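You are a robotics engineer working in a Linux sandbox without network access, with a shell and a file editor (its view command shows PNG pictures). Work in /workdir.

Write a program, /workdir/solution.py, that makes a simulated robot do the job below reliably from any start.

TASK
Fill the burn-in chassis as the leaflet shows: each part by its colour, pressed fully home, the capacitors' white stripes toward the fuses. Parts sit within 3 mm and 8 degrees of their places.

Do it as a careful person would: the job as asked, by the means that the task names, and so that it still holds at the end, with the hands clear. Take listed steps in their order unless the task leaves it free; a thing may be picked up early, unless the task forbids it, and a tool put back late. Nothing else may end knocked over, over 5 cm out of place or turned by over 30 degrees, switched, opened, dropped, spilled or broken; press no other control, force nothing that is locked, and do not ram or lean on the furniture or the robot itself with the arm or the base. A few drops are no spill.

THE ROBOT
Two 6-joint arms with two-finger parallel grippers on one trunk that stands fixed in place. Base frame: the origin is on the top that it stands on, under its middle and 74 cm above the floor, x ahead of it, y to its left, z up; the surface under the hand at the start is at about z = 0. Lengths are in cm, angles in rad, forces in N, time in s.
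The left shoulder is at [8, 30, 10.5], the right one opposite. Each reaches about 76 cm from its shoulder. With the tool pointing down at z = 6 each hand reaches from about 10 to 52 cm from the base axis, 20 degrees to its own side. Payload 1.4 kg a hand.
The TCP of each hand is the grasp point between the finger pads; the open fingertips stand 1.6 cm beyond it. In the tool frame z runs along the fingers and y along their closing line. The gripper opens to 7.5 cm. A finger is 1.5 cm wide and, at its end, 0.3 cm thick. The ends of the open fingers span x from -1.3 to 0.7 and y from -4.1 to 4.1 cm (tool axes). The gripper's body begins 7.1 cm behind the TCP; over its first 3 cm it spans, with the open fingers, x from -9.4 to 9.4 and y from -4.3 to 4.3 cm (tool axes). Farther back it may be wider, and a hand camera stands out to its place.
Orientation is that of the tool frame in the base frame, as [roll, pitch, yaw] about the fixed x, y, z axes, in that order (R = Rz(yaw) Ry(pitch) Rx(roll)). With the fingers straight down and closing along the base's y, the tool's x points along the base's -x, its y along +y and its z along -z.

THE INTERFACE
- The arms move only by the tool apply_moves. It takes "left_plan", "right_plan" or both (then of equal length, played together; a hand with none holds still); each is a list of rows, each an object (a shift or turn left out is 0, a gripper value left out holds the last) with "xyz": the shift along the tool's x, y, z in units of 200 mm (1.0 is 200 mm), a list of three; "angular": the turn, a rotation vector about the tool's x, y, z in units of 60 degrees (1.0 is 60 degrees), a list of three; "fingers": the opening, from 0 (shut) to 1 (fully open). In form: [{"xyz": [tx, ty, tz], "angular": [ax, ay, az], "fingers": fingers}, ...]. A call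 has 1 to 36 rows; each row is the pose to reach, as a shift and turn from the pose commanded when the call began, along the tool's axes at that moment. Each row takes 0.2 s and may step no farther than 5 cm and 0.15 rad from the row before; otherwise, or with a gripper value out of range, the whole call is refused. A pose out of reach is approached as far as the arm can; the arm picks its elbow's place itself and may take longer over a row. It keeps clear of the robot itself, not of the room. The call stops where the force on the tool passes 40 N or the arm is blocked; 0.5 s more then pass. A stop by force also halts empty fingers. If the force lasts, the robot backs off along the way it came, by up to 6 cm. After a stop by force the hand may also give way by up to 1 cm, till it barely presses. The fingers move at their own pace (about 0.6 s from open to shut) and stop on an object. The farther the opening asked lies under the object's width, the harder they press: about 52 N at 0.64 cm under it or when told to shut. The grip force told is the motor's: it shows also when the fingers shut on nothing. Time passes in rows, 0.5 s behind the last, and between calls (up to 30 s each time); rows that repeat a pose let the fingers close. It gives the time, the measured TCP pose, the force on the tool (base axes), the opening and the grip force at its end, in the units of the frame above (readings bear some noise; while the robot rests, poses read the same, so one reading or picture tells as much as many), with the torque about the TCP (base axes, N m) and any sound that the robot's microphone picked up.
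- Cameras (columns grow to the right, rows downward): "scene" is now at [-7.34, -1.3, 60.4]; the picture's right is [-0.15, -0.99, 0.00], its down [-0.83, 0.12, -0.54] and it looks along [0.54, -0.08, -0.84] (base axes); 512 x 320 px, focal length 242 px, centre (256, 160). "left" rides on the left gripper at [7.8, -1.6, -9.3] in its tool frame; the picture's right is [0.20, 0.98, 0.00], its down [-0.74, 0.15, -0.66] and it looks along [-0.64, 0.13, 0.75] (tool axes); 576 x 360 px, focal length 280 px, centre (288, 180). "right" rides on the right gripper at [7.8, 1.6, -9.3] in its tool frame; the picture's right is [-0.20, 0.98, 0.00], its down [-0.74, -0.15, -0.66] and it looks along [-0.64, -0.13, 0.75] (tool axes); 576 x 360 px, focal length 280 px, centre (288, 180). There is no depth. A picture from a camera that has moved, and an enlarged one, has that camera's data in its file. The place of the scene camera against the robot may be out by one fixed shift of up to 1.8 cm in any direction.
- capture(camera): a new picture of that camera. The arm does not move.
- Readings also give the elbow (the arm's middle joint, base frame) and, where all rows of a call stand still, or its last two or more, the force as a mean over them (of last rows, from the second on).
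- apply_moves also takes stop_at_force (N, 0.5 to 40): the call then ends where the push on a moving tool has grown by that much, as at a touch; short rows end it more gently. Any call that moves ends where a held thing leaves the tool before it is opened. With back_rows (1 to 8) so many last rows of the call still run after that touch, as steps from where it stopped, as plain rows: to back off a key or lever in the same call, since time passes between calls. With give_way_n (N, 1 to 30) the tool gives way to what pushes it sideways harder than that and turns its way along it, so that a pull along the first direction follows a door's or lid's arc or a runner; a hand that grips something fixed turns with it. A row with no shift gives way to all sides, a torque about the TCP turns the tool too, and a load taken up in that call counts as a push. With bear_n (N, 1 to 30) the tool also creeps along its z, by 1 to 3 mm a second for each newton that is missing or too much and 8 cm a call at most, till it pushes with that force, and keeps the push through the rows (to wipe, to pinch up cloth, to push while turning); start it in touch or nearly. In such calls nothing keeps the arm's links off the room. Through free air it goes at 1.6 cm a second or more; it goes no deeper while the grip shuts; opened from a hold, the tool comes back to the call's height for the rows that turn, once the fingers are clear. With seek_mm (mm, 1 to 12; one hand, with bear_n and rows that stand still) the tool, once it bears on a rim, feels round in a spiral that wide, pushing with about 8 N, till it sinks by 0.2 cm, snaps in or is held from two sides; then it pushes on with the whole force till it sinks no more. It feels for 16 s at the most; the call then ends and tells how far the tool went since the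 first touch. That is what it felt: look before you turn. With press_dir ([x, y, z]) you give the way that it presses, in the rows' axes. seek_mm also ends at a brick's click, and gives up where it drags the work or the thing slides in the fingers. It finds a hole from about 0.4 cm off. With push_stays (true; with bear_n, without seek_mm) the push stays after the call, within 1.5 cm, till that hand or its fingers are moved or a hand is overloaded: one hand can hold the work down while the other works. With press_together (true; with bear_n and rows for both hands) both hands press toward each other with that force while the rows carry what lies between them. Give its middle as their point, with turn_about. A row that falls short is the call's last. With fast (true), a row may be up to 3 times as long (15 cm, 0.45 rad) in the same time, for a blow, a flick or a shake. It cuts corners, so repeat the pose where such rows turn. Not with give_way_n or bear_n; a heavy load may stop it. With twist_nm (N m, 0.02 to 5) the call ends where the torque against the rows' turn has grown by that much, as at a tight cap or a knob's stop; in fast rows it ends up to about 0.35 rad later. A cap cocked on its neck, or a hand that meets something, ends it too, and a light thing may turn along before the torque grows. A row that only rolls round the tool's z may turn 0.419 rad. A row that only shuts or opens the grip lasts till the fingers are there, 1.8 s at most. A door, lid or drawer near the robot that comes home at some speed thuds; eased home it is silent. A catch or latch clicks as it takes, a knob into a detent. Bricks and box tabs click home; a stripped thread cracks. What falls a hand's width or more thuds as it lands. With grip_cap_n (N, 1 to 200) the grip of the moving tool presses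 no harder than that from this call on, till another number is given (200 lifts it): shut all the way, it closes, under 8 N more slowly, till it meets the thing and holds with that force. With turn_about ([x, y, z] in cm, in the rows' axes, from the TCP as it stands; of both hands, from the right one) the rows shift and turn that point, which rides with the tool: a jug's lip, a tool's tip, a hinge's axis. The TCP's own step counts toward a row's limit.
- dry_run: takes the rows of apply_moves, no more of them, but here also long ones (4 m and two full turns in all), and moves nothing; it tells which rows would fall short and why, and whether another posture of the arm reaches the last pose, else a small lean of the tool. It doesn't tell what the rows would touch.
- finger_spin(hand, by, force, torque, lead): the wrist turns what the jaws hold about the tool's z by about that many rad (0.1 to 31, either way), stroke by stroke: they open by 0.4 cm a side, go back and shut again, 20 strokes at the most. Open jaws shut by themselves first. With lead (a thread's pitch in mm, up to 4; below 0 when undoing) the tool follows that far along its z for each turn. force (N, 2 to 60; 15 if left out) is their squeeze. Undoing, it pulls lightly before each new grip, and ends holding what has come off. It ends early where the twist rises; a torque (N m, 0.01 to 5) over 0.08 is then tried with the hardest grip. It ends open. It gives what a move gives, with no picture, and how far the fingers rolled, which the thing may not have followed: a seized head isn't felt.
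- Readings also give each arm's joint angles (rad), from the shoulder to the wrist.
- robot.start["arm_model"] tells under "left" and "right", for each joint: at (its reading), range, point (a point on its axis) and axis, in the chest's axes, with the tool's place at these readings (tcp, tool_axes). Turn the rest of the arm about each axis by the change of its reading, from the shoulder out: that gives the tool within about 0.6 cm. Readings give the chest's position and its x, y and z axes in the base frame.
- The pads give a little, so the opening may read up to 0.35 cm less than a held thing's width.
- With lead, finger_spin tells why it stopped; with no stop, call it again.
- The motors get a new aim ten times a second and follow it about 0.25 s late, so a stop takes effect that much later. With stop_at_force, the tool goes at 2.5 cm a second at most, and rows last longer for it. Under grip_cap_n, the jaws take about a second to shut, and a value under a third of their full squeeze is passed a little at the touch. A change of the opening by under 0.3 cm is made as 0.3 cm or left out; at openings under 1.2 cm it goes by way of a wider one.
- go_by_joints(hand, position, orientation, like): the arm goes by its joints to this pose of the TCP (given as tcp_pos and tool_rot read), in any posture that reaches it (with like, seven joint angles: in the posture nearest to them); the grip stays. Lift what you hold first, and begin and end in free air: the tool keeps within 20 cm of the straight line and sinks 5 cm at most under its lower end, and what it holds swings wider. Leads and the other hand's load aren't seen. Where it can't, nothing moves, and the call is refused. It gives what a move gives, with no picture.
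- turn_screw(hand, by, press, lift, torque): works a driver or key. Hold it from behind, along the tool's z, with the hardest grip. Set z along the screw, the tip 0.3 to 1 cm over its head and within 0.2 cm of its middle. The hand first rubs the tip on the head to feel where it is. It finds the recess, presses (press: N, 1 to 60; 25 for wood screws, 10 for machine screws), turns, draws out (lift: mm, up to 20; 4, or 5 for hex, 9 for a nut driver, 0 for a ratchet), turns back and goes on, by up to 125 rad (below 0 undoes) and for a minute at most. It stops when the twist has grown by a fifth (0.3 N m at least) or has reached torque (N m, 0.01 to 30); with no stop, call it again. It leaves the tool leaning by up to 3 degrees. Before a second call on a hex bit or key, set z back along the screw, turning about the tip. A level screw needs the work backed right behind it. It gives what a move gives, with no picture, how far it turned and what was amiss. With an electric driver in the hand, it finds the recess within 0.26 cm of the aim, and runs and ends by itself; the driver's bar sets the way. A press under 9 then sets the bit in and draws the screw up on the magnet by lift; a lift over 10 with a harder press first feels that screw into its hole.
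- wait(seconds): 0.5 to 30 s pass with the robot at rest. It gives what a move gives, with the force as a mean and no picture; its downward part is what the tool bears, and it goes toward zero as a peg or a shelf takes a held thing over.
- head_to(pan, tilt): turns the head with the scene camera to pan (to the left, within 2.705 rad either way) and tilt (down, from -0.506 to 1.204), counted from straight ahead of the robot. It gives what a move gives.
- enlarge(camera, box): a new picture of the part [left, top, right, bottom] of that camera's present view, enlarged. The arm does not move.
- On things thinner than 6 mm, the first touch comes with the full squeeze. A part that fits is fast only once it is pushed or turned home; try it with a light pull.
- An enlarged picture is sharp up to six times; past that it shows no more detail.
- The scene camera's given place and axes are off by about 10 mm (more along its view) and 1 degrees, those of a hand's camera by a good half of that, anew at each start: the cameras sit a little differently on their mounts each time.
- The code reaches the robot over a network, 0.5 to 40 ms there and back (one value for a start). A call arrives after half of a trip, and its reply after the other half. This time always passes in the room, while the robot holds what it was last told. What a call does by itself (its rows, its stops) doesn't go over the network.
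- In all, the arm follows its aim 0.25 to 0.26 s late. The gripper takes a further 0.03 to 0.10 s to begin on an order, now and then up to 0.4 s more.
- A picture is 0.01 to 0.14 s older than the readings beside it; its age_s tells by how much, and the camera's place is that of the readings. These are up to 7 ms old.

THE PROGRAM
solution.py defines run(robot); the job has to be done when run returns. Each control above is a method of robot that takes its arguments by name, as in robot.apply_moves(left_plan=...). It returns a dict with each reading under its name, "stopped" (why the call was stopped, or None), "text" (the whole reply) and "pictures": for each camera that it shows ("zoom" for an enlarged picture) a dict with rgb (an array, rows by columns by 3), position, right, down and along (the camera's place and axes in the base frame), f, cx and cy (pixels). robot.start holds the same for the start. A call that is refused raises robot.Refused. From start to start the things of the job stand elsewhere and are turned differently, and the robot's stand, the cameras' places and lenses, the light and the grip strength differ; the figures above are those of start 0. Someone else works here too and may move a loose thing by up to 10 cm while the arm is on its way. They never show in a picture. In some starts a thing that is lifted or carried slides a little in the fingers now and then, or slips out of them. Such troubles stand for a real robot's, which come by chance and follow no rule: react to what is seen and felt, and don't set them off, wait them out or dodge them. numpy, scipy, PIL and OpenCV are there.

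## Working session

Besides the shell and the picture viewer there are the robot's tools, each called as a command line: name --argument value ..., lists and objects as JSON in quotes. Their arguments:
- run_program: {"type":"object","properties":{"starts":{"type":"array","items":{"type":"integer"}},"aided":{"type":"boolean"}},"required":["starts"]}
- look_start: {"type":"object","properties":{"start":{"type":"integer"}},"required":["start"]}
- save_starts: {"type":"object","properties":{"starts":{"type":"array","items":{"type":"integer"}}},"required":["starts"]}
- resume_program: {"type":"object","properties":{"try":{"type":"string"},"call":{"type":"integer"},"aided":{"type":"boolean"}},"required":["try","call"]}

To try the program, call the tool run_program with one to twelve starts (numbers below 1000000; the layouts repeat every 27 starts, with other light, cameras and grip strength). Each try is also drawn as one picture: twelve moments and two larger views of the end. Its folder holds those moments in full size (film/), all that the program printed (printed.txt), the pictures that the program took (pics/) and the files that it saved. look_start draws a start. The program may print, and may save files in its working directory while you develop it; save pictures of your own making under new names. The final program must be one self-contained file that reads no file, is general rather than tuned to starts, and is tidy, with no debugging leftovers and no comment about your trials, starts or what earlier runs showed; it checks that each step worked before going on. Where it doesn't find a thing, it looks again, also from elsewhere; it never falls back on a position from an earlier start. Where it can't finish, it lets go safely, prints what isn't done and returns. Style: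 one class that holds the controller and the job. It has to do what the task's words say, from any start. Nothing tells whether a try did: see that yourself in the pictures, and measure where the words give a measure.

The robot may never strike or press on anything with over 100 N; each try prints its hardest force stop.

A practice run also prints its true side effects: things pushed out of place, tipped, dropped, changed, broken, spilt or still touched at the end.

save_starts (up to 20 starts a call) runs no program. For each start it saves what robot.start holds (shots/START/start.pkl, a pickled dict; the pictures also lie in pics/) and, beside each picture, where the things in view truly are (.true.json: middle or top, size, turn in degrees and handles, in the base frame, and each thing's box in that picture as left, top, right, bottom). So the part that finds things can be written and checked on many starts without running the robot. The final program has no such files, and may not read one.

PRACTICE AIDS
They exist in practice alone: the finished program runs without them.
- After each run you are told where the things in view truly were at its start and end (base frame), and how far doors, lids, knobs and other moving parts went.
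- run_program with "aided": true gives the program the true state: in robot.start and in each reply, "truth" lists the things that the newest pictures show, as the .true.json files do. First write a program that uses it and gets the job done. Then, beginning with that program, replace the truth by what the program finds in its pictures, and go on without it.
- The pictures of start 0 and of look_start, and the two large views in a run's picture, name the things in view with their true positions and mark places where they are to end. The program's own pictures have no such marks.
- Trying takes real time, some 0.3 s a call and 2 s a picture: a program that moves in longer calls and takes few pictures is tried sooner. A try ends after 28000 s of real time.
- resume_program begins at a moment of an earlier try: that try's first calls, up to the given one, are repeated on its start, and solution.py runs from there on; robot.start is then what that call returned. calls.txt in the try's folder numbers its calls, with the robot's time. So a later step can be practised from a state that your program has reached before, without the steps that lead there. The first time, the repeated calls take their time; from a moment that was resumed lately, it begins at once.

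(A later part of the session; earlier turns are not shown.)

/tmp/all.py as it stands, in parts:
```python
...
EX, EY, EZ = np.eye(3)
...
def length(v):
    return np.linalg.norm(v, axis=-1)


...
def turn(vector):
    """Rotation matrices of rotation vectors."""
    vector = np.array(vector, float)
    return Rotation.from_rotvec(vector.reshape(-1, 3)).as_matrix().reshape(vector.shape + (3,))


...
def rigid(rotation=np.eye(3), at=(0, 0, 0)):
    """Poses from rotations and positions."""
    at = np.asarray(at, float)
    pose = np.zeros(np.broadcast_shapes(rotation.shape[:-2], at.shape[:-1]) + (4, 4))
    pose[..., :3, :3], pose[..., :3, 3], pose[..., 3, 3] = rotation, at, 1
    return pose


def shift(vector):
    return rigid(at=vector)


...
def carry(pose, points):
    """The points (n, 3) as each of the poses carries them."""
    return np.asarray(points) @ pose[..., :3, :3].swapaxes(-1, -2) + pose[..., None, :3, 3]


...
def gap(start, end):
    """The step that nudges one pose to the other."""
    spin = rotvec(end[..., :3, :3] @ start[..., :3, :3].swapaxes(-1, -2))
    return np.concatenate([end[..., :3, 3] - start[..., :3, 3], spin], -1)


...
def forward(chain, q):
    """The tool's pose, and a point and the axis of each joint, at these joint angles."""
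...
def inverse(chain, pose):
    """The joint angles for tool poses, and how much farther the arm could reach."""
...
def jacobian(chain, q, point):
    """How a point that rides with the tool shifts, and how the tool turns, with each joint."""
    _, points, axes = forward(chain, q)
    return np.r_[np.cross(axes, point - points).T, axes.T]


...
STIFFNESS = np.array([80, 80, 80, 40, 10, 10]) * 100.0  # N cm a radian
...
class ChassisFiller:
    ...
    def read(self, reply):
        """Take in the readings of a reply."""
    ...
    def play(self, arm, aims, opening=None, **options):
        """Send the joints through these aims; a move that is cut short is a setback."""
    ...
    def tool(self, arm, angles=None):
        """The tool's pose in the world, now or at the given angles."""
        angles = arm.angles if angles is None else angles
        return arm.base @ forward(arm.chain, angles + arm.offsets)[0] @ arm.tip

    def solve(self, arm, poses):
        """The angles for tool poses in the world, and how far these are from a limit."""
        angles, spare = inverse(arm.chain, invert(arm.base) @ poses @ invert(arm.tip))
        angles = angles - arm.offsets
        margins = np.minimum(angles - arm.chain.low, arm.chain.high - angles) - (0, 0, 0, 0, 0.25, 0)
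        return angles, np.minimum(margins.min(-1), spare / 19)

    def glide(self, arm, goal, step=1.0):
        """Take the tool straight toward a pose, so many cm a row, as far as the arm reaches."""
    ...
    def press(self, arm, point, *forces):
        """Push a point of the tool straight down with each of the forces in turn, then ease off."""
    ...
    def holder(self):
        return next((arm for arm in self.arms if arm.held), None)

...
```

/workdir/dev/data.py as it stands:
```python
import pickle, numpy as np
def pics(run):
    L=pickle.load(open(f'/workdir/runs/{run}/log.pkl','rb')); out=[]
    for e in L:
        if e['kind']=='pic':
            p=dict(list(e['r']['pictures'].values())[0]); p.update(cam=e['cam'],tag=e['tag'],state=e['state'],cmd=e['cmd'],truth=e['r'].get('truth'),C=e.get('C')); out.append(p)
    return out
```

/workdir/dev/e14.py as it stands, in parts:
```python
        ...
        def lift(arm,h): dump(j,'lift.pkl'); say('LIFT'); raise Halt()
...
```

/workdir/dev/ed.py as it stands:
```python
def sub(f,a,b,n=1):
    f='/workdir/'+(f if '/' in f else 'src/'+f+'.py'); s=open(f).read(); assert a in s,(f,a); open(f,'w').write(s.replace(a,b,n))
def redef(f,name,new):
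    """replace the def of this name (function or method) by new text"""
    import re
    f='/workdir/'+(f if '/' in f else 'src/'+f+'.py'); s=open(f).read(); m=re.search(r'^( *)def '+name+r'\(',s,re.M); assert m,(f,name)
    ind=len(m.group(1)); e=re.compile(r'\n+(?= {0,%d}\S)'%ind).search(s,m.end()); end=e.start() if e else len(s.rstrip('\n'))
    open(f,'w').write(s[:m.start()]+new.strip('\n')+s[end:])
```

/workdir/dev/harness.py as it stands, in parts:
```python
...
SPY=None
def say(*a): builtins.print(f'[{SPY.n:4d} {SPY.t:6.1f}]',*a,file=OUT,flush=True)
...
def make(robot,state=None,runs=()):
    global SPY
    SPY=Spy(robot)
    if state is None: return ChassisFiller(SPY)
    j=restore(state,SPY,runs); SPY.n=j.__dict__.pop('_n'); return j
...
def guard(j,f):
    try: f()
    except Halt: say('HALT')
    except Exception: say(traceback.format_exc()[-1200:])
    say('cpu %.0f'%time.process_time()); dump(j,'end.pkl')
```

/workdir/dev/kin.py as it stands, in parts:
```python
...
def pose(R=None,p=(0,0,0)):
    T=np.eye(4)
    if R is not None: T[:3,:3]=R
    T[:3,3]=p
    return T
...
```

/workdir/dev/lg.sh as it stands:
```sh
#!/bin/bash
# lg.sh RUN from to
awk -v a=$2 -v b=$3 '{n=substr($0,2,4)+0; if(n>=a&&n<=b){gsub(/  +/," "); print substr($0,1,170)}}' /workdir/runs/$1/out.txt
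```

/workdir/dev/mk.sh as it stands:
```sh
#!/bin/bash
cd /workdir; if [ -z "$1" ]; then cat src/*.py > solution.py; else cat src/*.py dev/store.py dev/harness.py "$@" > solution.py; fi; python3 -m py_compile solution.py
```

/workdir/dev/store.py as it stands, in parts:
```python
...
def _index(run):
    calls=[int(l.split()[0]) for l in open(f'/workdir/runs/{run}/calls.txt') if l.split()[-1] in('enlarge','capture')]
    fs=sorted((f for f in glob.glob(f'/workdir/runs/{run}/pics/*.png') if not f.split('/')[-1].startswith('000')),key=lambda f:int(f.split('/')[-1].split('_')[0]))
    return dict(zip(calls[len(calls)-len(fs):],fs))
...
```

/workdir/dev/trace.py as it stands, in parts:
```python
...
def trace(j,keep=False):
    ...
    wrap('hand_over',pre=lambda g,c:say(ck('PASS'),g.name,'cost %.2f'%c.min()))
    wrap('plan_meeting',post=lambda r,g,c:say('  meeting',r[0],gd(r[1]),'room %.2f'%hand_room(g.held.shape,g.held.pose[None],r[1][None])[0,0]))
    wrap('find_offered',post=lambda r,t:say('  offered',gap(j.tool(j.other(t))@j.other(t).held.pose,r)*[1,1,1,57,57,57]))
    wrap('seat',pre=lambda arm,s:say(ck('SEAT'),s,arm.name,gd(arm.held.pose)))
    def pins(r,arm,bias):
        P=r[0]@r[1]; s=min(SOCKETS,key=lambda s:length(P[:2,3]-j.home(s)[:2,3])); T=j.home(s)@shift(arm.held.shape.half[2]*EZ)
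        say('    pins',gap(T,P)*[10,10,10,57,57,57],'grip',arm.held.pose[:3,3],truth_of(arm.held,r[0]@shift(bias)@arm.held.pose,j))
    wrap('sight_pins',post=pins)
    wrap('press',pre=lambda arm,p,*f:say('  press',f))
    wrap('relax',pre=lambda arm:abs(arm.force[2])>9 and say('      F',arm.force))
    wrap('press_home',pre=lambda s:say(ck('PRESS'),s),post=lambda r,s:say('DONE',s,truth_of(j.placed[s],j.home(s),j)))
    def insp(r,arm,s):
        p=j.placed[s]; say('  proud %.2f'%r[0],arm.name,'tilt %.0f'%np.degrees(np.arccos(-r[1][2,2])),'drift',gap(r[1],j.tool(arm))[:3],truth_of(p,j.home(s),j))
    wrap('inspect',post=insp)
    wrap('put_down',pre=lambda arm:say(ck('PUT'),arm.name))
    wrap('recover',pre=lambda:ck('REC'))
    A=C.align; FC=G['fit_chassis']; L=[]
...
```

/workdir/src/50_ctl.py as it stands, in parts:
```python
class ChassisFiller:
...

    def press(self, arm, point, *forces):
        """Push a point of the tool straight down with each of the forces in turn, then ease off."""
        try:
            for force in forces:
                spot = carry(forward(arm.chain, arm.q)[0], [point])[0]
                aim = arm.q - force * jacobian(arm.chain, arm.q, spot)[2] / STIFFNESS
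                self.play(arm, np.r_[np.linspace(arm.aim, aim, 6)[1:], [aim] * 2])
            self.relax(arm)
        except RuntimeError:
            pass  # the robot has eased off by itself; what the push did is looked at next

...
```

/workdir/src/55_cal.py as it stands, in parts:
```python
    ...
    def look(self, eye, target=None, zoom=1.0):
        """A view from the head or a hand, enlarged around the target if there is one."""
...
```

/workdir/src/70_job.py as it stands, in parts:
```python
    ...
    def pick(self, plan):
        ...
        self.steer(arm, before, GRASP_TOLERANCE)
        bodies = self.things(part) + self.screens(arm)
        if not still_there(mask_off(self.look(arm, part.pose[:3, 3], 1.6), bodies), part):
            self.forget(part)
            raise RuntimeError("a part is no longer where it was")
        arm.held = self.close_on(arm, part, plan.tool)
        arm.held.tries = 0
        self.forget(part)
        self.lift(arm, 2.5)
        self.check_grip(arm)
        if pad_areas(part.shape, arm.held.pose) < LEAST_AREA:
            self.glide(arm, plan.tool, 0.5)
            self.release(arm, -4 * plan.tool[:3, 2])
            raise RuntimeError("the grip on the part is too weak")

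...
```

run_program --starts '[7,9,0,24,23,10]' --aided true

```text
start 7: the program ran to its end; ended at 121 s after 88 calls; force stops 0; side effects: burn fuse11 is still touched; picture: runs/036_start7/film.png
truly, at the start (base frame, cm): blue plug-in capacitor middle [55.3, 11.4, 1.2], turned 50.0 degrees; brown plug-in capacitor middle [41.8, 18.3, 2.1], turned 35.0 degrees; brown plug-in capacitor middle [49.3, -32.9, 2.0], turned -91.0 degrees; blue plug-in capacitor middle [46.0, -51.7, 1.3], turned -65.0 degrees; orange plug-in relay middle [35.1, 8.8, 2.1], turned 177.0 degrees; orange plug-in relay middle [45.7, 19.9, 2.1], turned 35.0 degrees; orange plug-in relay middle [35.0, -29.7, 2.1], turned 4.0 degrees; red shorting link middle [39.4, -41.4, 1.4], turned 12.0 degrees; red shorting link middle [30.5, -36.5, 3.1], turned -90.0 degrees; yellow blade fuse middle [30.5, -30.0, 3.1], turned -90.0 degrees; blue blade fuse middle [30.5, 8.0, 3.1], turned -90.0 degrees; yellow blade fuse middle [29.0, 15.8, 3.2], turned 0.0 degrees; blue blade fuse middle [22.8, 11.9, 1.3], turned -104.0 degrees; burn-in chassis middle [37.5, -11.0, 2.5], turned -90.0 degrees; burn-in kit board middle [36.5, -11.0, 1.3], turned -90.0 degrees; burn-in leaflet middle [64.0, -19.2, 13.3], turned -89.0 degrees
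truly, at the end (base frame, cm): blue plug-in capacitor middle [55.3, 11.4, 1.2], turned 50.0 degrees; brown plug-in capacitor middle [41.8, 18.3, 2.1], turned 35.0 degrees; brown plug-in capacitor middle [49.3, -32.9, 2.0], turned -91.0 degrees; blue plug-in capacitor middle [46.0, -51.7, 1.3], turned -65.0 degrees; orange plug-in relay middle [35.1, 8.8, 2.1], turned 177.0 degrees; orange plug-in relay middle [35.0, -29.7, 2.1], turned 4.0 degrees; red shorting link middle [39.4, -41.4, 1.4], turned 12.0 degrees; red shorting link middle [30.5, -36.5, 3.1], turned -90.0 degrees; yellow blade fuse middle [30.5, -30.0, 3.1], turned -90.0 degrees; blue blade fuse middle [30.5, 8.0, 3.1], turned -90.0 degrees; yellow blade fuse middle [29.0, 15.8, 3.2], turned 0.0 degrees; blue blade fuse middle [22.8, 11.9, 1.3], turned -104.0 degrees; burn-in kit board middle [36.5, -11.0, 1.3], turned -90.0 degrees; burn-in chassis middle [37.5, -11.0, 2.5], turned -90.0 degrees

start 9: the program ran to its end; ended at 118 s after 82 calls; force stops 0; side effects: burn fuse10 is still touched; picture: runs/036_start9/film.png
truly, at the start (base frame, cm): blue plug-in capacitor middle [49.6, 4.4, 2.0], turned 174.0 degrees; brown plug-in capacitor middle [49.9, 9.7, 2.0], turned -24.0 degrees; brown plug-in capacitor middle [42.6, -37.7, 2.1], turned 178.0 degrees; blue plug-in capacitor middle [49.5, -38.8, 2.0], turned 23.0 degrees; orange plug-in relay middle [38.5, 3.0, 3.6], turned -90.0 degrees; orange plug-in relay middle [50.3, 17.1, 2.1], turned -41.0 degrees; orange plug-in relay middle [38.5, -35.0, 3.6], turned -90.0 degrees; red shorting link middle [49.9, -47.2, 1.4], turned -53.0 degrees; red shorting link middle [37.5, -48.8, 1.4], turned -152.0 degrees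; yellow blade fuse middle [30.5, -35.0, 3.1], turned -90.0 degrees; blue blade fuse middle [28.7, 4.3, 3.2], turned 0.0 degrees; yellow blade fuse middle [27.7, 17.6, 1.3], turned 157.0 degrees; blue blade fuse middle [19.2, 9.1, 0.8], turned -62.0 degrees; burn-in chassis middle [37.5, -16.0, 2.5], turned -90.0 degrees; burn-in kit board middle [36.5, -16.0, 1.3], turned -90.0 degrees; burn-in leaflet middle [63.9, -23.5, 13.3], turned -90.0 degrees
truly, at the end (base frame, cm): blue plug-in capacitor middle [49.6, 4.4, 2.0], turned 174.0 degrees; brown plug-in capacitor middle [49.9, 9.7, 2.0], turned -24.0 degrees; blue plug-in capacitor middle [49.5, -38.8, 2.0], turned 23.0 degrees; orange plug-in relay middle [38.5, 3.0, 3.6], turned -90.0 degrees; orange plug-in relay middle [50.3, 17.1, 2.1], turned -41.0 degrees; red shorting link middle [49.9, -47.2, 1.4], turned -52.0 degrees; red shorting link middle [37.5, -48.8, 1.4], turned -152.0 degrees; blue blade fuse middle [28.7, 4.3, 3.2], turned 0.0 degrees; yellow blade fuse middle [27.7, 17.6, 1.3], turned 157.0 degrees; blue blade fuse middle [19.2, 9.1, 0.8], turned -62.0 degrees; burn-in kit board middle [36.5, -16.0, 1.3], turned -90.0 degrees; burn-in chassis middle [37.5, -16.0, 2.5], turned -90.0 degrees; burn-in leaflet middle [63.9, -23.5, 13.3], turned -90.0 degrees

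start 0: the program ran to its end; ended at 122 s after 82 calls; force stops 0; side effects: burn fuse10 is still touched; picture: runs/036_start0/film.png
truly, at the start (base frame, cm): blue plug-in capacitor middle [41.9, 12.6, 2.1], turned 155.0 degrees; brown plug-in capacitor middle [42.6, 25.7, 2.1], turned 135.0 degrees; brown plug-in capacitor middle [43.1, -26.2, 2.1], turned 7.0 degrees; blue plug-in capacitor middle [43.0, -36.1, 2.1], turned 147.0 degrees; orange plug-in relay middle [38.5, 13.0, 3.6], turned -90.0 degrees; orange plug-in relay middle [51.0, 20.1, 2.1], turned -89.0 degrees; orange plug-in relay middle [38.5, -25.0, 3.6], turned -90.0 degrees; red shorting link middle [53.5, -37.7, 1.2], turned 73.0 degrees; red shorting link middle [30.5, -31.5, 3.1], turned -90.0 degrees; yellow blade fuse middle [30.5, -25.0, 3.1], turned -90.0 degrees; blue blade fuse middle [32.0, 9.8, 2.0], turned -179.0 degrees; yellow blade fuse middle [31.3, 26.7, 1.3], turned -123.0 degrees; blue blade fuse middle [26.9, 21.0, 1.3], turned 152.0 degrees; burn-in chassis middle [37.5, -6.0, 2.5], turned -90.0 degrees; burn-in kit board middle [36.5, -6.0, 1.3], turned -90.0 degrees; burn-in leaflet middle [63.5, -13.0, 13.3], turned -90.0 degrees
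truly, at the end (base frame, cm): brown plug-in capacitor middle [42.6, 25.7, 2.1], turned 135.0 degrees; brown plug-in capacitor middle [43.1, -26.2, 2.1], turned 7.0 degrees; blue plug-in capacitor middle [43.0, -36.1, 2.1], turned 147.0 degrees; orange plug-in relay middle [38.5, 13.0, 3.6], turned -90.0 degrees; orange plug-in relay middle [38.5, -25.0, 3.6], turned -90.0 degrees; red shorting link middle [53.5, -37.7, 1.2], turned 73.0 degrees; red shorting link middle [30.5, -31.5, 3.1], turned -90.0 degrees; yellow blade fuse middle [30.5, -25.0, 3.1], turned -90.0 degrees; blue blade fuse middle [32.0, 9.8, 2.0], turned -180.0 degrees; yellow blade fuse middle [31.3, 26.7, 1.3], turned -123.0 degrees; blue blade fuse middle [26.9, 21.0, 1.3], turned 152.0 degrees; burn-in kit board middle [36.5, -6.0, 1.3], turned -90.0 degrees; burn-in chassis middle [37.5, -6.0, 2.5], turned -90.0 degrees; burn-in leaflet middle [63.5, -13.0, 13.3], turned -90.0 degrees

start 24: the program ran to its end; ended at 112 s after 82 calls; force stops 0; side effects: burn board is still touched; picture: runs/036_start24/film.png
truly, at the start (base frame, cm): blue plug-in capacitor middle [46.5, 3.0, 4.2], turned -90.0 degrees; brown plug-in capacitor middle [41.0, 14.1, 2.1], turned 178.0 degrees; brown plug-in capacitor middle [53.2, -32.6, 1.9], turned -180.0 degrees; blue plug-in capacitor middle [49.7, -42.4, 2.0], turned 156.0 degrees; orange plug-in relay middle [55.5, 6.4, 1.3], turned 78.0 degrees; orange plug-in relay middle [51.1, 8.0, 2.1], turned 11.0 degrees; orange plug-in relay middle [42.8, -34.0, 2.1], turned -1.0 degrees; red shorting link middle [37.6, -46.0, 1.4], turned 142.0 degrees; red shorting link middle [30.5, -41.5, 3.1], turned -90.0 degrees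; yellow blade fuse middle [30.5, -35.0, 3.1], turned -90.0 degrees; blue blade fuse middle [30.4, 6.3, 2.0], turned -1.0 degrees; yellow blade fuse middle [31.3, 14.0, 1.3], turned -178.0 degrees; blue blade fuse middle [11.9, 5.6, 0.5], turned 102.0 degrees
truly, at the end (base frame, cm): brown plug-in capacitor middle [41.0, 14.1, 2.1], turned 178.0 degrees; brown plug-in capacitor middle [53.2, -32.6, 1.9], turned 180.0 degrees; blue plug-in capacitor middle [49.7, -42.4, 2.0], turned 156.0 degrees; orange plug-in relay middle [42.8, -34.0, 2.1], turned -1.0 degrees; red shorting link middle [37.6, -46.0, 1.4], turned 142.0 degrees; red shorting link middle [30.5, -41.5, 3.1], turned -90.0 degrees; yellow blade fuse middle [30.5, -35.0, 3.1], turned -90.0 degrees; blue blade fuse middle [30.5, 6.3, 2.0], turned 0.0 degrees; yellow blade fuse middle [31.3, 14.0, 1.3], turned -178.0 degrees; blue blade fuse middle [11.9, 5.6, 0.5], turned 102.0 degrees; burn-in kit board middle [36.5, -16.0, 1.3], turned -90.0 degrees; burn-in chassis middle [37.5, -16.0, 2.5], turned -90.0 degrees; burn-in leaflet middle [63.5, -23.0, 13.3], turned -90.0 degrees

start 23: the program ran to its end; ended at 117 s after 83 calls; force stops 0; side effects: burn fuse10 is still touched; picture: runs/036_start23/film.png
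truly, at the start (base frame, cm): blue plug-in capacitor middle [36.3, -2.1, 2.0], turned 180.0 degrees; brown plug-in capacitor middle [36.5, 3.2, 2.1], turned 180.0 degrees; brown plug-in capacitor middle [44.7, -35.7, 2.1], turned 20.0 degrees; blue plug-in capacitor middle [44.6, -45.8, 2.0], turned -10.0 degrees; orange plug-in relay middle [44.8, -9.1, 2.1], turned -18.0 degrees; orange plug-in relay middle [36.3, 10.5, 2.1], turned 115.0 degrees; orange plug-in relay middle [33.5, -40.0, 3.6], turned -90.0 degrees; red shorting link middle [45.8, -51.4, 1.4], turned -67.0 degrees; blue blade fuse middle [26.5, 0.4, 2.4], turned 0.0 degrees; yellow blade fuse middle [16.2, 6.7, 1.3], turned -144.0 degrees; blue blade fuse middle [11.1, -1.9, 0.5], turned 28.0 degrees; burn-in chassis middle [32.5, -21.0, 2.5], turned -90.0 degrees; burn-in kit board middle [31.5, -21.0, 1.3], turned -90.0 degrees; burn-in leaflet middle [59.0, -32.4, 13.3], turned -90.0 degrees
truly, at the end (base frame, cm): blue plug-in capacitor middle [36.3, -2.1, 2.0], turned 180.0 degrees; brown plug-in capacitor middle [36.5, 3.2, 2.1], turned 180.0 degrees; brown plug-in capacitor middle [44.7, -35.7, 2.1], turned 20.0 degrees; blue plug-in capacitor middle [44.6, -45.8, 2.0], turned -10.0 degrees; orange plug-in relay middle [44.8, -9.1, 2.1], turned -18.0 degrees; orange plug-in relay middle [36.3, 10.5, 2.1], turned 115.0 degrees; orange plug-in relay middle [33.5, -40.0, 3.6], turned -90.0 degrees; red shorting link middle [45.8, -51.4, 1.4], turned -67.0 degrees; red shorting link middle [25.5, -46.5, 3.1], turned -90.0 degrees; yellow blade fuse middle [25.5, -40.0, 3.1], turned -90.0 degrees; blue blade fuse middle [26.5, 0.4, 2.4], turned 0.0 degrees; yellow blade fuse middle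 [16.2, 6.7, 1.3], turned -144.0 degrees; blue blade fuse middle [11.1, -1.9, 0.5], turned 28.0 degrees; burn-in kit board middle [31.5, -21.0, 1.3], turned -90.0 degrees; burn-in chassis middle [32.5, -21.0, 2.5], turned -90.0 degrees

start 10: the program ran to its end; ended at 129 s after 84 calls; force stops 0; side effects: burn fuse10 is still touched; picture: runs/036_start10/film.png
truly, at the start (base frame, cm): blue plug-in capacitor middle [39.8, 8.2, 4.3], turned 65.0 degrees; brown plug-in capacitor middle [44.3, 17.6, 2.1], turned 97.0 degrees; brown plug-in capacitor middle [46.5, -30.0, 4.2], turned 0.0 degrees; blue plug-in capacitor middle [46.1, -44.2, 2.1], turned 97.0 degrees; orange plug-in relay middle [49.7, -6.0, 2.1], turned -118.0 degrees; orange plug-in relay middle [43.3, 23.1, 2.1], turned -41.0 degrees; orange plug-in relay middle [38.5, -30.0, 3.6], turned -90.0 degrees; red shorting link middle [42.1, -36.5, 1.4], turned 0.0 degrees; red shorting link middle [30.5, -36.5, 3.1], turned -90.0 degrees; yellow blade fuse middle [30.5, -30.0, 3.1], turned -90.0 degrees; blue blade fuse middle [32.4, 10.8, 2.2], turned -13.0 degrees; yellow blade fuse middle [25.3, 16.4, 1.3], turned 37.0 degrees; blue blade fuse middle [19.0, 6.7, 0.8], turned -144.0 degrees; burn-in chassis middle [37.5, -11.0, 2.5], turned -90.0 degrees; burn-in kit board middle [36.5, -11.0, 1.3], turned -90.0 degrees; burn-in leaflet middle [64.0, -19.4, 13.3], turned -90.0 degrees
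truly, at the end (base frame, cm): blue plug-in capacitor middle [39.8, 8.2, 4.2], turned 66.0 degrees; brown plug-in capacitor middle [44.3, 17.6, 2.1], turned 97.0 degrees; brown plug-in capacitor middle [46.5, -30.0, 4.2], turned 0.0 degrees; blue plug-in capacitor middle [46.1, -44.2, 2.1], turned 97.0 degrees; orange plug-in relay middle [49.7, -6.0, 2.1], turned -118.0 degrees; orange plug-in relay middle [38.5, -30.0, 3.6], turned -90.0 degrees; red shorting link middle [42.1, -36.5, 1.4], turned 0.0 degrees; red shorting link middle [30.5, -36.5, 3.1], turned -90.0 degrees; yellow blade fuse middle [30.5, -30.0, 3.1], turned -90.0 degrees; blue blade fuse middle [32.7, 10.6, 2.3], turned -12.0 degrees; yellow blade fuse middle [25.3, 16.4, 1.3], turned 37.0 degrees; blue blade fuse middle [19.0, 6.7, 0.8], turned -144.0 degrees; burn-in kit board middle [36.5, -11.0, 1.3], turned -90.0 degrees; burn-in chassis middle [37.5, -11.0, 2.5], turned -90.0 degrees; burn-in leaflet middle [64.0, -19.4, 13.3], turned -90.0 degrees
```

```bash
cd /workdir; for s in 7 9 0 24 23 10; do echo == $s; tail -n +3 runs/036_start$s/out.txt | cut -c1-170 | grep -v "err \[.*\]$\|survey" ; grep located runs/036_start$s/out.txt | tail -1 | cut -c1-170; done; cat > /tmp/t.py <<'E'
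exec(open('/workdir/dev/lib.py').read())
ims=[]
for s in (7,9,0,24,23,10):
    ix=_index(f'036_start{s}'); ns=sorted(ix)
    ims.append(cv2.resize(cv2.imread(ix[ns[-2]]),(576,360)))
cv2.imwrite('/tmp/a.png',np.vstack([np.hstack(ims[:3]),np.hstack(ims[3:])]))
E
python3 /tmp/t.py
```

```text
== 7
[  78  109.9] spots [array([-8.5, 26.8,  3.2])]
[  78  109.9] plans (np.float64(0.03427511968504096), np.False_) None
[  78  109.9] PICK F1 left yellow [-8.28 26.79  3.7 ] cost 0.03  lean   0 roll  90 at [0.   0.   1.45] tilt 1 open 2.6
[  88  120.7]   closed left w 1.01 lean  -0 roll -90 at [-0.02  0.    1.2 ] miss [ 0.01 -0.13  0.26]
[  88  120.7] LIFT
[  88  120.7] HALT
[  88  120.7] cpu 9
[  80  112.7]   located yellow fuse [-8.25 26.93  3.77] [ 0.01 -0.02 -1.  ] m 1.07 err [ 0.26  0.12 -0.01]
== 9
[  72  102.0] spots [array([-8.8, 20.3,  3.2])]
[  72  102.0] plans (np.float64(0.010069613664954881), np.False_) None
[  72  102.0] PICK F2 right blue [-8.52 20.31  3.61] cost 0.01  lean   0 roll  90 at [0.   0.   1.45] tilt 1 open 2.6
[  82  117.6]   closed right w 1.01 lean   0 roll -90 at [-0.02  0.    1.27] miss [0.01 0.18 0.17]
[  82  117.6] LIFT
[  82  117.6] HALT
[  82  117.6] cpu 10
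[  74  108.7]   located blue fuse [-8.38 20.15  3.81] [ 0.02  0.02 -1.  ] m 0.86 err [ 0.43 -0.13  0.03]
== 0
[  72  105.2] spots [array([-5.5, 15.8,  2. ])]
[  72  105.2] plans (np.float64(5.417203798768778), np.False_) None
[  72  105.2] PICK F2 left blue [-5.08 15.49  1.96] cost 5.42  lean  75 roll   0 at [0.  0.  1.3] tilt 30 open 4.0
[  82  122.0]   closed left w 2.96 lean  60 roll   0 at [-0.57  0.    0.87] miss [ 0.13 -0.05  0.19]
[  82  122.0] LIFT
[  82  122.0] HALT
[  82  122.0] cpu 13
[  74  112.7]   located blue fuse [-5.36 15.39  2.52] [ 0.    0.7  -0.71] m 1.28 err [ 0.14 -0.01  0.11]
== 24
[  72   96.3] spots [array([-7.1, 22.3,  2. ])]
[  72   96.3] plans (np.float64(1.5701369767575875), np.False_) 1.8327605836676246
[  72   96.3] PICK F2 left blue [-7.07 21.86  2.52] cost 1.57  lean  45 roll   0 at [0.  0.  1.3] tilt 13 open 4.6
[  82  111.8]   closed left w 3.19 lean  45 roll   0 at [0.21 0.   0.77] miss [ 0.15 -0.02  0.38]
[  82  111.8] LIFT
[  82  111.8] HALT
[  82  111.8] cpu 11
[  74  102.3]   located blue fuse [-6.93 22.    2.42] [ 0.02  0.74 -0.67] m 1.31 err [0.19 0.14 0.04]
== 23
[  73   99.8] spots [array([-6. , 21.4,  2.4])]
[  73   99.8] plans (np.float64(5.902362383555109), np.True_) None
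[  73   99.8] PICK F2 left blue [-5.45 21.3   2.29] cost 5.90 TIGHT lean  45 roll 180 at [0.36 0.   1.81] tilt 26 open 3.6
[  83  117.0]   closed left w 3.00 lean  45 roll   0 at [0.16 0.   1.35] miss [ 0.18 -0.12  0.3 ]
[  83  117.0] LIFT
[  83  117.0] HALT
[  83  117.0] cpu 14
[  75  108.5]   located blue fuse [-5.77 21.22  3.04] [-0.01  0.32 -0.95] m 1.23 err [0.23 0.   0.09]
== 10
[  74  111.7] spots [array([-5.1, 21.8,  2.2])]
[  74  111.7] plans (np.float64(2.9503360056130483), np.False_) 2.0489811475630733
[  74  111.7] PICK F2 left blue [-4.99 21.44  2.46] cost 2.95  lean  45 roll   0 at [-0.36  0.    1.24] tilt 7 open 4.0
[  84  128.8]   closed left w 3.01 lean  30 roll-180 at [-0.28  0.    1.09] miss [ 0.04  0.33 -0.08]
[  84  128.8] LIFT
[  84  128.8] HALT
[  84  128.8] cpu 13
[  76  119.1]   located blue fuse [-5.2  21.35  2.59] [ 0.13  0.61 -0.78] m 1.28 err [-0.02 -0.1  -0.07]
```

View /tmp/a.png

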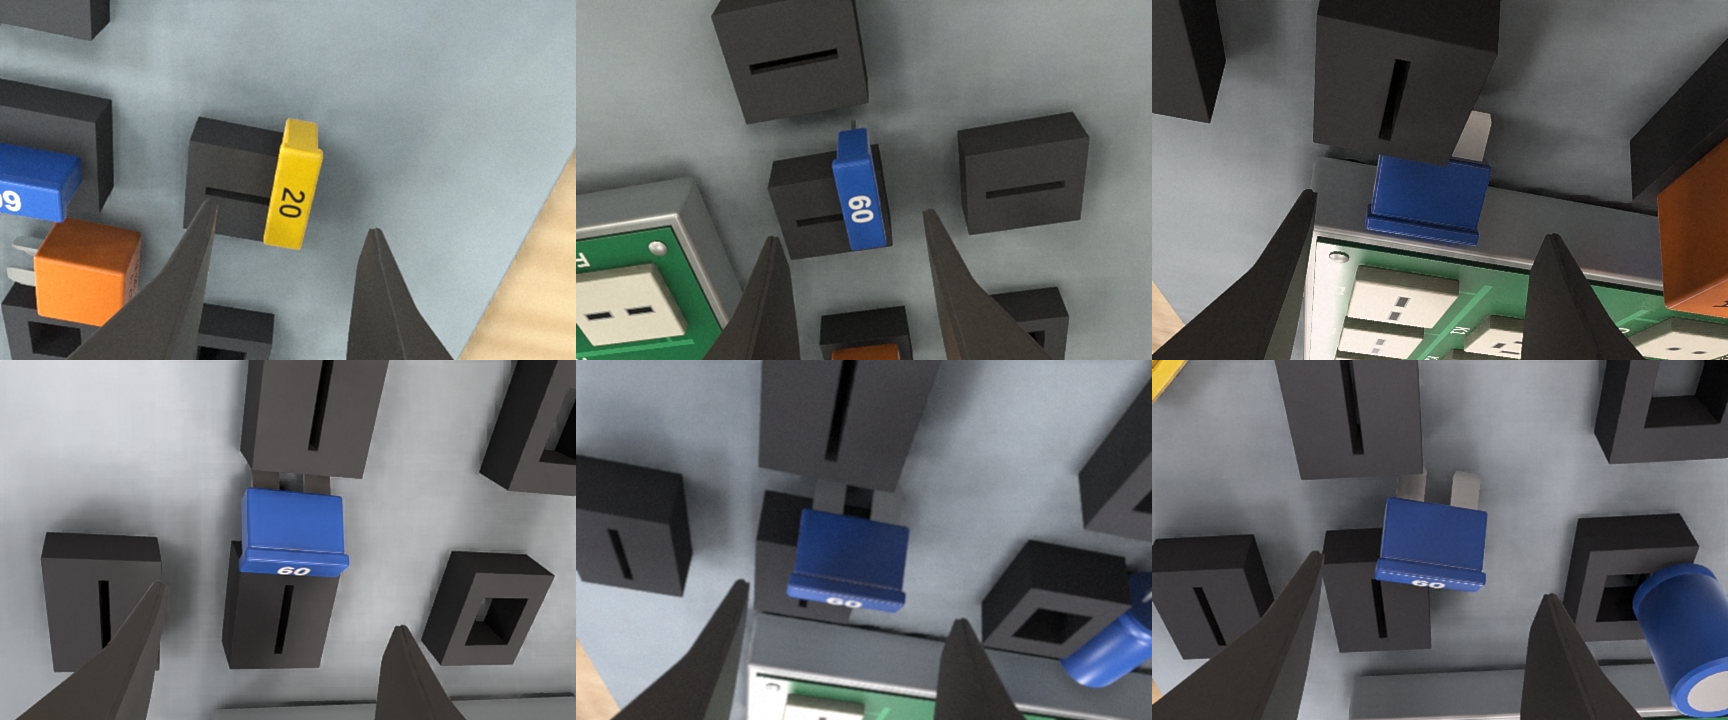

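```bash
cd /workdir; cat > dev/e15.py <<'E'


def run(robot):
    s='7' if any('yellow' in t['name'] and abs(t['centre'][1]-15.8)<0.3 for t in robot.start['truth']) else '9'
    j=make(robot,f'036_start{s}/lift.pkl'); j._org=np.array([37.5,-11 if s=='7' else -16,0])
    def go():
        arm=j.holder(); j.read(robot.start); T0=j.tool(arm); q0=arm.q.copy(); p=arm.held
        def show(tag):
            v=j.look(arm,(j.tool(arm)@p.pose)[:3,3],1.8)
            c=[t for t in SPY.truth if p.colour in t['name'] and 'fuse' in t['name']]
            P=(T0@p.pose)[:3,3]+j._org; t=min(c,key=lambda t:length(t['centre']-P))
            say(tag,'tool',gap(T0,j.tool(arm))*[1,1,1,57,57,57],'F',arm.force,'w %.2f'%arm.width,t['centre'],t['yaw'],[(t['centre'],t['yaw']) for t in SPY.truth if 'board' in t['name']])
        show('start')
        tips=carry(p.pose,p.shape.tips).mean(0)
        for force,spin in PLAN:
            F=forward(arm.chain,q0)[0]; J=jacobian(arm.chain,q0,carry(F,[tips])[0])
            aim=q0+np.linalg.solve(J,np.r_[0,0,0,F[:3,:3]@spin])+force*J[2]/STIFFNESS
            try: j.play(arm,np.r_[np.linspace(arm.aim,aim,6)[1:],[aim]*2])
            except RuntimeError as e: say(e)
            show(f'{force} {spin}')
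            if j.tool(arm)[2,3]-T0[2,3]>3: break
    guard(j,go)
PLAN=[(f,s*a*EY) for f,a in ((20,0.25),(25,0.4),(30,0.5),(30,0.6)) for s in (1,-1)]
E
dev/mk.sh dev/e15.py
```

```text
(no output)
```

resume_program --try "036_start7" --call 88 --aided true

```text
start 7: the program ran to its end; ended at 141 s after 17 calls; force stops 0; side effects: burn fuse11 is still touched; picture: runs/037_start7/film.png
truly, at the start (base frame, cm): blue plug-in capacitor middle [55.3, 11.4, 1.2], turned 50.0 degrees; brown plug-in capacitor middle [41.8, 18.3, 2.1], turned 35.0 degrees; brown plug-in capacitor middle [49.3, -32.9, 2.0], turned -91.0 degrees; blue plug-in capacitor middle [46.0, -51.7, 1.3], turned -65.0 degrees; orange plug-in relay middle [35.1, 8.8, 2.1], turned 177.0 degrees; orange plug-in relay middle [45.7, 19.9, 2.1], turned 35.0 degrees; orange plug-in relay middle [35.0, -29.7, 2.1], turned 4.0 degrees; red shorting link middle [39.4, -41.4, 1.4], turned 12.0 degrees; red shorting link middle [30.5, -36.5, 3.1], turned -90.0 degrees; yellow blade fuse middle [30.5, -30.0, 3.1], turned -90.0 degrees; blue blade fuse middle [30.5, 8.0, 3.1], turned -90.0 degrees; yellow blade fuse middle [29.0, 15.8, 3.2], turned 0.0 degrees; blue blade fuse middle [22.8, 11.9, 1.3], turned -104.0 degrees; burn-in chassis middle [37.5, -11.0, 2.5], turned -90.0 degrees; burn-in kit board middle [36.5, -11.0, 1.3], turned -90.0 degrees; burn-in leaflet middle [64.0, -19.2, 13.3], turned -89.0 degrees
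truly, at the end (base frame, cm): blue plug-in capacitor middle [55.3, 11.4, 1.2], turned 50.0 degrees; brown plug-in capacitor middle [41.7, 18.3, 2.1], turned 35.0 degrees; brown plug-in capacitor middle [49.3, -32.8, 2.0], turned -91.0 degrees; blue plug-in capacitor middle [46.0, -51.7, 1.3], turned -65.0 degrees; orange plug-in relay middle [35.0, 8.8, 2.1], turned 177.0 degrees; orange plug-in relay middle [45.5, 19.9, 2.1], turned 35.0 degrees; orange plug-in relay middle [35.0, -29.6, 2.1], turned 4.0 degrees; red shorting link middle [39.4, -41.4, 1.4], turned 12.0 degrees; red shorting link middle [30.5, -36.4, 3.1], turned -90.0 degrees; yellow blade fuse middle [30.5, -30.0, 3.1], turned -90.0 degrees; blue blade fuse middle [30.5, 8.0, 3.1], turned -90.0 degrees; yellow blade fuse middle [28.9, 15.8, 3.6], turned 1.0 degrees; blue blade fuse middle [22.7, 11.9, 1.3], turned -104.0 degrees; burn-in kit board middle [36.5, -11.0, 1.3], turned -90.0 degrees; burn-in chassis middle [37.5, -11.0, 2.5], turned -90.0 degrees
```

```bash
cd /workdir; cat runs/$(ls runs | tail -1)/out.txt | cut -c1-220
```

```text
[  89  120.7] start tool [0. 0. 0. 0. 0. 0.] F [ 6.3 -1.5  1.4] w 1.01 [29.0, 15.8, 3.2] 0.0 [([36.5, -11.0, 1.3], -90.0)]
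[  91  122.8] 20 [0.   0.25 0.  ] tool [ 0.43  0.16  0.3  -0.11 13.62  0.47] F [-14.1   3.9 -18. ] w 1.01 [29.2, 15.8, 3.3] 0.0 [([36.5, -11.0, 1.3], -90.0)]
[  93  124.7] 20 [-0.   -0.25 -0.  ] tool [ -0.04  -0.13   0.26  -1.68 -14.12   1.29] F [ 12.1  -2.3 -13.8] w 1.01 [29.0, 15.8, 3.2] 0.0 [([36.5, -11.0, 1.3], -90.0)]
[  95  126.6] 25 [0.  0.4 0. ] tool [ 0.83  0.21  0.73 -1.67 22.45  0.82] F [-19.5   4.4 -20.5] w 0.99 [29.2, 15.8, 3.4] 0.0 [([36.5, -11.0, 1.3], -90.0)]
[  97  129.5] 25 [-0.  -0.4 -0. ] tool [ -0.46  -0.11   0.58  -3.53 -22.77   1.85] F [ 13.5  -3.7 -17.3] w 1.01 [28.9, 15.8, 3.3] 0.0 [([36.5, -11.0, 1.3], -90.0)]
[  99  132.5] 30 [0.  0.5 0. ] tool [ 1.98  0.46  1.14 -2.77 25.87  0.54] F [-21.7   4.9 -19.7] w 0.99 [30.1, 16.0, 3.6] -1.0 [([36.9, -10.8, 1.3], -91.0)]
[ 101  135.4] 30 [-0.  -0.5 -0. ] tool [ -1.15  -0.21   1.05  -6.02 -27.61   2.94] F [ 16.3  -4.5 -17.7] w 0.99 [28.3, 15.6, 3.4] 1.0 [([36.1, -11.1, 1.3], -89.0)]
[ 103  138.3] 30 [0.  0.6 0. ] tool [ 2.42  0.53  1.57 -4.54 30.97  1.04] F [-21.9   4.5 -17.5] w 0.99 [30.1, 16.0, 3.8] -1.0 [([36.8, -10.8, 1.3], -91.0)]
[ 105  141.2] 30 [-0.  -0.6 -0. ] tool [ -0.96   0.11   1.67  -7.49 -34.49   3.63] F [ 17.4  -5.  -14.5] w 0.98 [28.9, 15.8, 3.6] 1.0 [([36.5, -11.0, 1.3], -90.0)]
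[ 105  141.2] cpu 1
```

```bash
cd /workdir; python3 - <<'E'
s=open('dev/e15.py').read()
a=s.index('        for force,spin in PLAN'); b=s.index('            show(f')
s=s[:a]+'''        for force,spin,rows in PLAN:
            F=forward(arm.chain,q0)[0]@shift(tips)@rigid(turn(spin))@shift(-tips); q=inverse(arm.chain,F)[0]; J=jacobian(arm.chain,q,carry(F,[tips])[0])
            aim=q+force*J[2]/STIFFNESS
            try: j.play(arm,np.r_[np.linspace(arm.aim,aim,6)[1:],[aim]*rows])
            except RuntimeError as e: say(e)
'''+s[b:]
s=s[:s.index('PLAN=')]+'PLAN=[(f,0*EY,30) for f in (20,20,28,28,28,34,34,34)]\n'
open('dev/e15.py','w').write(s)
E
dev/mk.sh dev/e15.py
```

```text
(no output)
```

resume_program --try "036_start7" --call 88 --aided true

```text
start 7: the program ran to its end; ended at 174 s after 15 calls; force stops 0; side effects: burn fuse11 is still touched; picture: runs/038_start7/film.png
truly, at the start (base frame, cm): blue plug-in capacitor middle [55.3, 11.4, 1.2], turned 50.0 degrees; brown plug-in capacitor middle [41.8, 18.3, 2.1], turned 35.0 degrees; brown plug-in capacitor middle [49.3, -32.9, 2.0], turned -91.0 degrees; blue plug-in capacitor middle [46.0, -51.7, 1.3], turned -65.0 degrees; orange plug-in relay middle [35.1, 8.8, 2.1], turned 177.0 degrees; orange plug-in relay middle [45.7, 19.9, 2.1], turned 35.0 degrees; orange plug-in relay middle [35.0, -29.7, 2.1], turned 4.0 degrees; red shorting link middle [39.4, -41.4, 1.4], turned 12.0 degrees; red shorting link middle [30.5, -36.5, 3.1], turned -90.0 degrees; yellow blade fuse middle [30.5, -30.0, 3.1], turned -90.0 degrees; blue blade fuse middle [30.5, 8.0, 3.1], turned -90.0 degrees; yellow blade fuse middle [29.0, 15.8, 3.2], turned 0.0 degrees; blue blade fuse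 middle [22.8, 11.9, 1.3], turned -104.0 degrees; burn-in chassis middle [37.5, -11.0, 2.5], turned -90.0 degrees; burn-in kit board middle [36.5, -11.0, 1.3], turned -90.0 degrees; burn-in leaflet middle [64.0, -19.2, 13.3], turned -89.0 degrees
truly, at the end (base frame, cm): blue plug-in capacitor middle [55.3, 11.4, 1.2], turned 50.0 degrees; brown plug-in capacitor middle [41.8, 18.3, 2.1], turned 35.0 degrees; brown plug-in capacitor middle [49.3, -32.9, 2.0], turned -91.0 degrees; blue plug-in capacitor middle [46.0, -51.7, 1.3], turned -65.0 degrees; orange plug-in relay middle [35.1, 8.8, 2.1], turned 177.0 degrees; orange plug-in relay middle [45.7, 19.9, 2.1], turned 35.0 degrees; orange plug-in relay middle [35.0, -29.7, 2.1], turned 3.0 degrees; red shorting link middle [39.5, -41.5, 1.4], turned 12.0 degrees; red shorting link middle [30.5, -36.5, 3.1], turned -90.0 degrees; yellow blade fuse middle [30.5, -30.0, 3.1], turned -90.0 degrees; blue blade fuse middle [30.5, 8.0, 3.1], turned -90.0 degrees; yellow blade fuse middle [30.5, 13.4, 8.2], turned 0.0 degrees; blue blade fuse middle [22.8, 11.9, 1.3], turned -104.0 degrees; burn-in chassis middle [37.5, -11.0, 2.5], turned -90.0 degrees; burn-in kit board middle [36.5, -11.0, 1.3], turned -90.0 degrees
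```

```bash
cd /workdir; cat runs/$(ls runs | tail -1)/out.txt | cut -c1-220
```

```text
[  89  120.7] start tool [0. 0. 0. 0. 0. 0.] F [ 6.3 -1.5  1.4] w 1.01 [29.0, 15.8, 3.2] 0.0 [([36.5, -11.0, 1.3], -90.0)]
[  91  128.3] 20 [0. 0. 0.] tool [ 0.01 -0.05  0.22 -0.17 -0.01  0.23] F [ -0.1   1.7 -14.9] w 1.01 [29.0, 15.8, 3.3] 0.0 [([36.5, -11.0, 1.3], -90.0)]
[  93  135.9] 20 [0. 0. 0.] tool [ 0.07 -0.04  0.33 -0.28 -0.01  0.29] F [  0.5   0.5 -13.6] w 1.01 [29.0, 15.8, 3.4] 0.0 [([36.5, -11.0, 1.3], -90.0)]
[  95  143.4] 28 [0. 0. 0.] tool [ 0.1  -0.05  0.51 -0.45 -0.18  0.34] F [  1.2  -0.5 -18.1] w 1.01 [29.0, 15.8, 3.5] 0.0 [([36.5, -11.0, 1.3], -90.0)]
[  97  150.9] 28 [0. 0. 0.] tool [ 0.12 -0.08  0.64 -0.45 -0.3   0.45] F [  1.4  -0.2 -18.3] w 1.01 [29.0, 15.8, 3.7] 0.0 [([36.5, -11.0, 1.3], -90.0)]
[  99  158.5] 28 [0. 0. 0.] tool [ 0.11 -0.08  0.75 -0.56 -0.42  0.45] F [  2.1   1.  -17.2] w 1.01 [29.0, 15.8, 3.8] 0.0 [([36.5, -11.0, 1.3], -90.0)]
[ 101  166.0] 34 [0. 0. 0.] tool [ 0.15 -0.11  0.97 -0.78 -0.59  0.45] F [  2.2   0.8 -21.2] w 1.01 [29.0, 15.8, 3.9] 0.0 [([36.5, -11.0, 1.3], -90.0)]
[ 103  173.5] 34 [0. 0. 0.] tool [ 1.37 -2.13  4.96 -8.59 -6.26  0.03] F [ 0.2  0.8 -0.5] w 1.01 [30.5, 13.4, 8.2] 0.0 [([36.5, -11.0, 1.3], -90.0)]
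[ 103  173.5] cpu 1
```

```bash
cd /workdir; cat > /tmp/e4.py <<'E'
exec(open('/workdir/dev/ed.py').read())
redef('70_job','lift','''    def lift(self, arm):
        """Raise the held part straight up. One that sticks is pulled ever harder, then steadily till it creeps out."""
        start = self.tool(arm)
        self.glide(arm, shift(2.5 * EZ) @ start, 0.5)
        for force, rows in [(8, 2), (16, 2), (24, 2)] + [(32, 30)] * 16:
            if self.tool(arm)[2, 3] - start[2, 3] > 1.1 + force / 30:
                return
            self.press(arm, arm.held.pose[:3, 3], -force, rows=rows)
        arm.held = None
        raise RuntimeError("the part is stuck")
''')
sub('70_job','self.lift(arm, 2.5)','self.lift(arm)',9)
sub('50_ctl','''    def press(self, arm, point, *forces):
        """Push a point of the tool straight down with each of the forces in turn, then ease off."""''','''    def press(self, arm, point, *forces, rows=2):
        """Push a point of the tool straight down with each of the forces for so many rows, then ease off."""''')
sub('50_ctl','[aim] * 2])','[aim] * rows])')
sub('dev/trace.py',"pre=lambda arm,p,*f:say('  press',f)","pre=lambda arm,p,*f,**k:say('  press',f)")
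E
python3 /tmp/e4.py; grep -n "does not stand\|find their holes\|does not go home" runs/035_*/out.txt | cut -c1-110; dev/lg.sh 035_start52 918 970 | grep -v "^.\{13\} err" | cut -c1-150 | head -50
```

```text
runs/035_start31/out.txt:446:[1010 1408.4] ** Setback: the part does not stand in its socket
runs/035_start31/out.txt:450:[1022 1422.3] ** Setback: the part does not stand in its socket
runs/035_start33/out.txt:405:[ 920 1240.1] ** Setback: the part does not stand in its socket
runs/035_start33/out.txt:408:[ 932 1253.4] ** Setback: the part does not stand in its socket
runs/035_start37/out.txt:384:[ 831 1112.6] ** Setback: the pins do not find their holes
runs/035_start50/out.txt:67:[ 213  314.5] ** Setback: the part does not go home
runs/035_start50/out.txt:530:[1279 1828.9] ** Setback: the part does not stand in its socket
runs/035_start50/out.txt:533:[1291 1840.9] ** Setback: the part does not stand in its socket
runs/035_start52/out.txt:445:[ 965 1318.6] ** Setback: the pins do not find their holes
runs/035_start52/out.txt:473:[1015 1372.9] ** Setback: the pins do not find their holes
runs/035_start52/out.txt:508:[1085 1438.8] ** Setback: the pins do not find their holes
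runs/035_start52/out.txt:537:[1137 1491.1] ** Setback: the pins do not find their holes
[ 920 1273.3] closed right w 1.01 lean 15 roll 90 at [-0.03 0. 1.06] miss [0.17 0.02 0.21]
[ 922 1275.2] held lean 15 roll 90 at [-0.31 -0.01 1.24] score 0.57 share 0.91 shown 0.92 moved 0.35
[ 922 1275.2] SEAT F2 right lean 15 roll 90 at [-0.31 -0.01 1.24]
[ 924 1278.1] align right [(0.3, 132, 0.98)] [0.35 0.74 1.4 ] [([32.9, -10.6, 2.5], -88.0)]
[ 925 1278.1] held lean 14 roll 90 at [-0.37 -0.02 1.33] score 0.61 share 0.97 shown 0.89 moved 0.15
[ 928 1280.8] pins [-1.14 -1.86 7.8 -0.42 -0.04 -0.42] grip [-0.37 -0.01 1.32] err [ 0.11 0.53 -0.12]
[ 931 1282.9] pins [ 0.75 1.14 5.87 -0.06 -0.21 -1.23] grip [-0.37 -0.01 1.32] err [ 0.19 0.62 -0.11]
[ 932 1285.2] press (16,)
[ 933 1287.2] F [ 0.5 0.2 16.5]
[ 935 1287.9] pins [-0.06 0.29 -0.37 -0.72 0.6 -1.25] grip [-0.37 -0.01 1.31] err [ 0.13 0.56 -0.04]
[ 938 1290.0] pins [ 0.54 0.76 4.28 -0.29 0.04 -1.27] grip [-0.38 -0.01 1.33] err [ 0.18 0.59 -0.07]
[ 939 1292.4] press (16,)
[ 940 1294.3] F [-0.6 0.8 15.5]
[ 942 1295.0] pins [-0.07 0.03 -0.06 -0.97 0.79 -1.24] grip [-0.37 -0.01 1.32] err [ 0.14 0.54 -0.01]
[ 945 1297.1] pins [ 0.52 0.74 4.21 -0.4 0.27 -1.25] grip [-0.38 -0.01 1.33] err [ 0.18 0.59 -0.08]
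[ 946 1299.5] press (16,)
[ 947 1301.4] F [-0.6 2.7 16.9]
[ 949 1302.2] pins [-0.09 -0.13 0.07 -1.22 0.89 -1.27] grip [-0.37 -0.01 1.31] err [0.14 0.53 0.01]
[ 952 1304.3] pins [ 0.55 0.63 4.41 -0.71 0.33 -1.26] grip [-0.37 -0.01 1.32] err [ 0.19 0.59 -0.06]
[ 953 1306.7] press (16,)
[ 954 1308.6] F [ 0.4 0. 16.3]
[ 956 1309.3] pins [-0.07 -0.18 0.06 -1.45 0.98 -1.28] grip [-0.37 -0.01 1.3 ] err [0.15 0.53 0.01]
[ 959 1311.4] pins [ 0.64 0.77 5.42 -0.46 0.3 -1.29] grip [-0.36 -0.01 1.29] err [ 0.1 0.5 -0.06]
[ 960 1313.8] press (16,)
[ 961 1315.7] F [-0.3 -0.3 15.7]
[ 963 1316.5] pins [-0.06 -0.05 0.06 -1.48 1.16 -1.29] grip [-0.37 -0.01 1.29] err [0.15 0.54 0. ]
[ 965 1318.6] ** Setback: the pins do not find their holes
[ 969 1325.6] held lean 15 roll 90 at [-0.31 -0.01 1.22] score 0.62 share 1.00 shown 0.89 moved 0.17
[ 969 1325.6] SEAT F2 right lean 15 roll 90 at [-0.31 -0.01 1.22]
```

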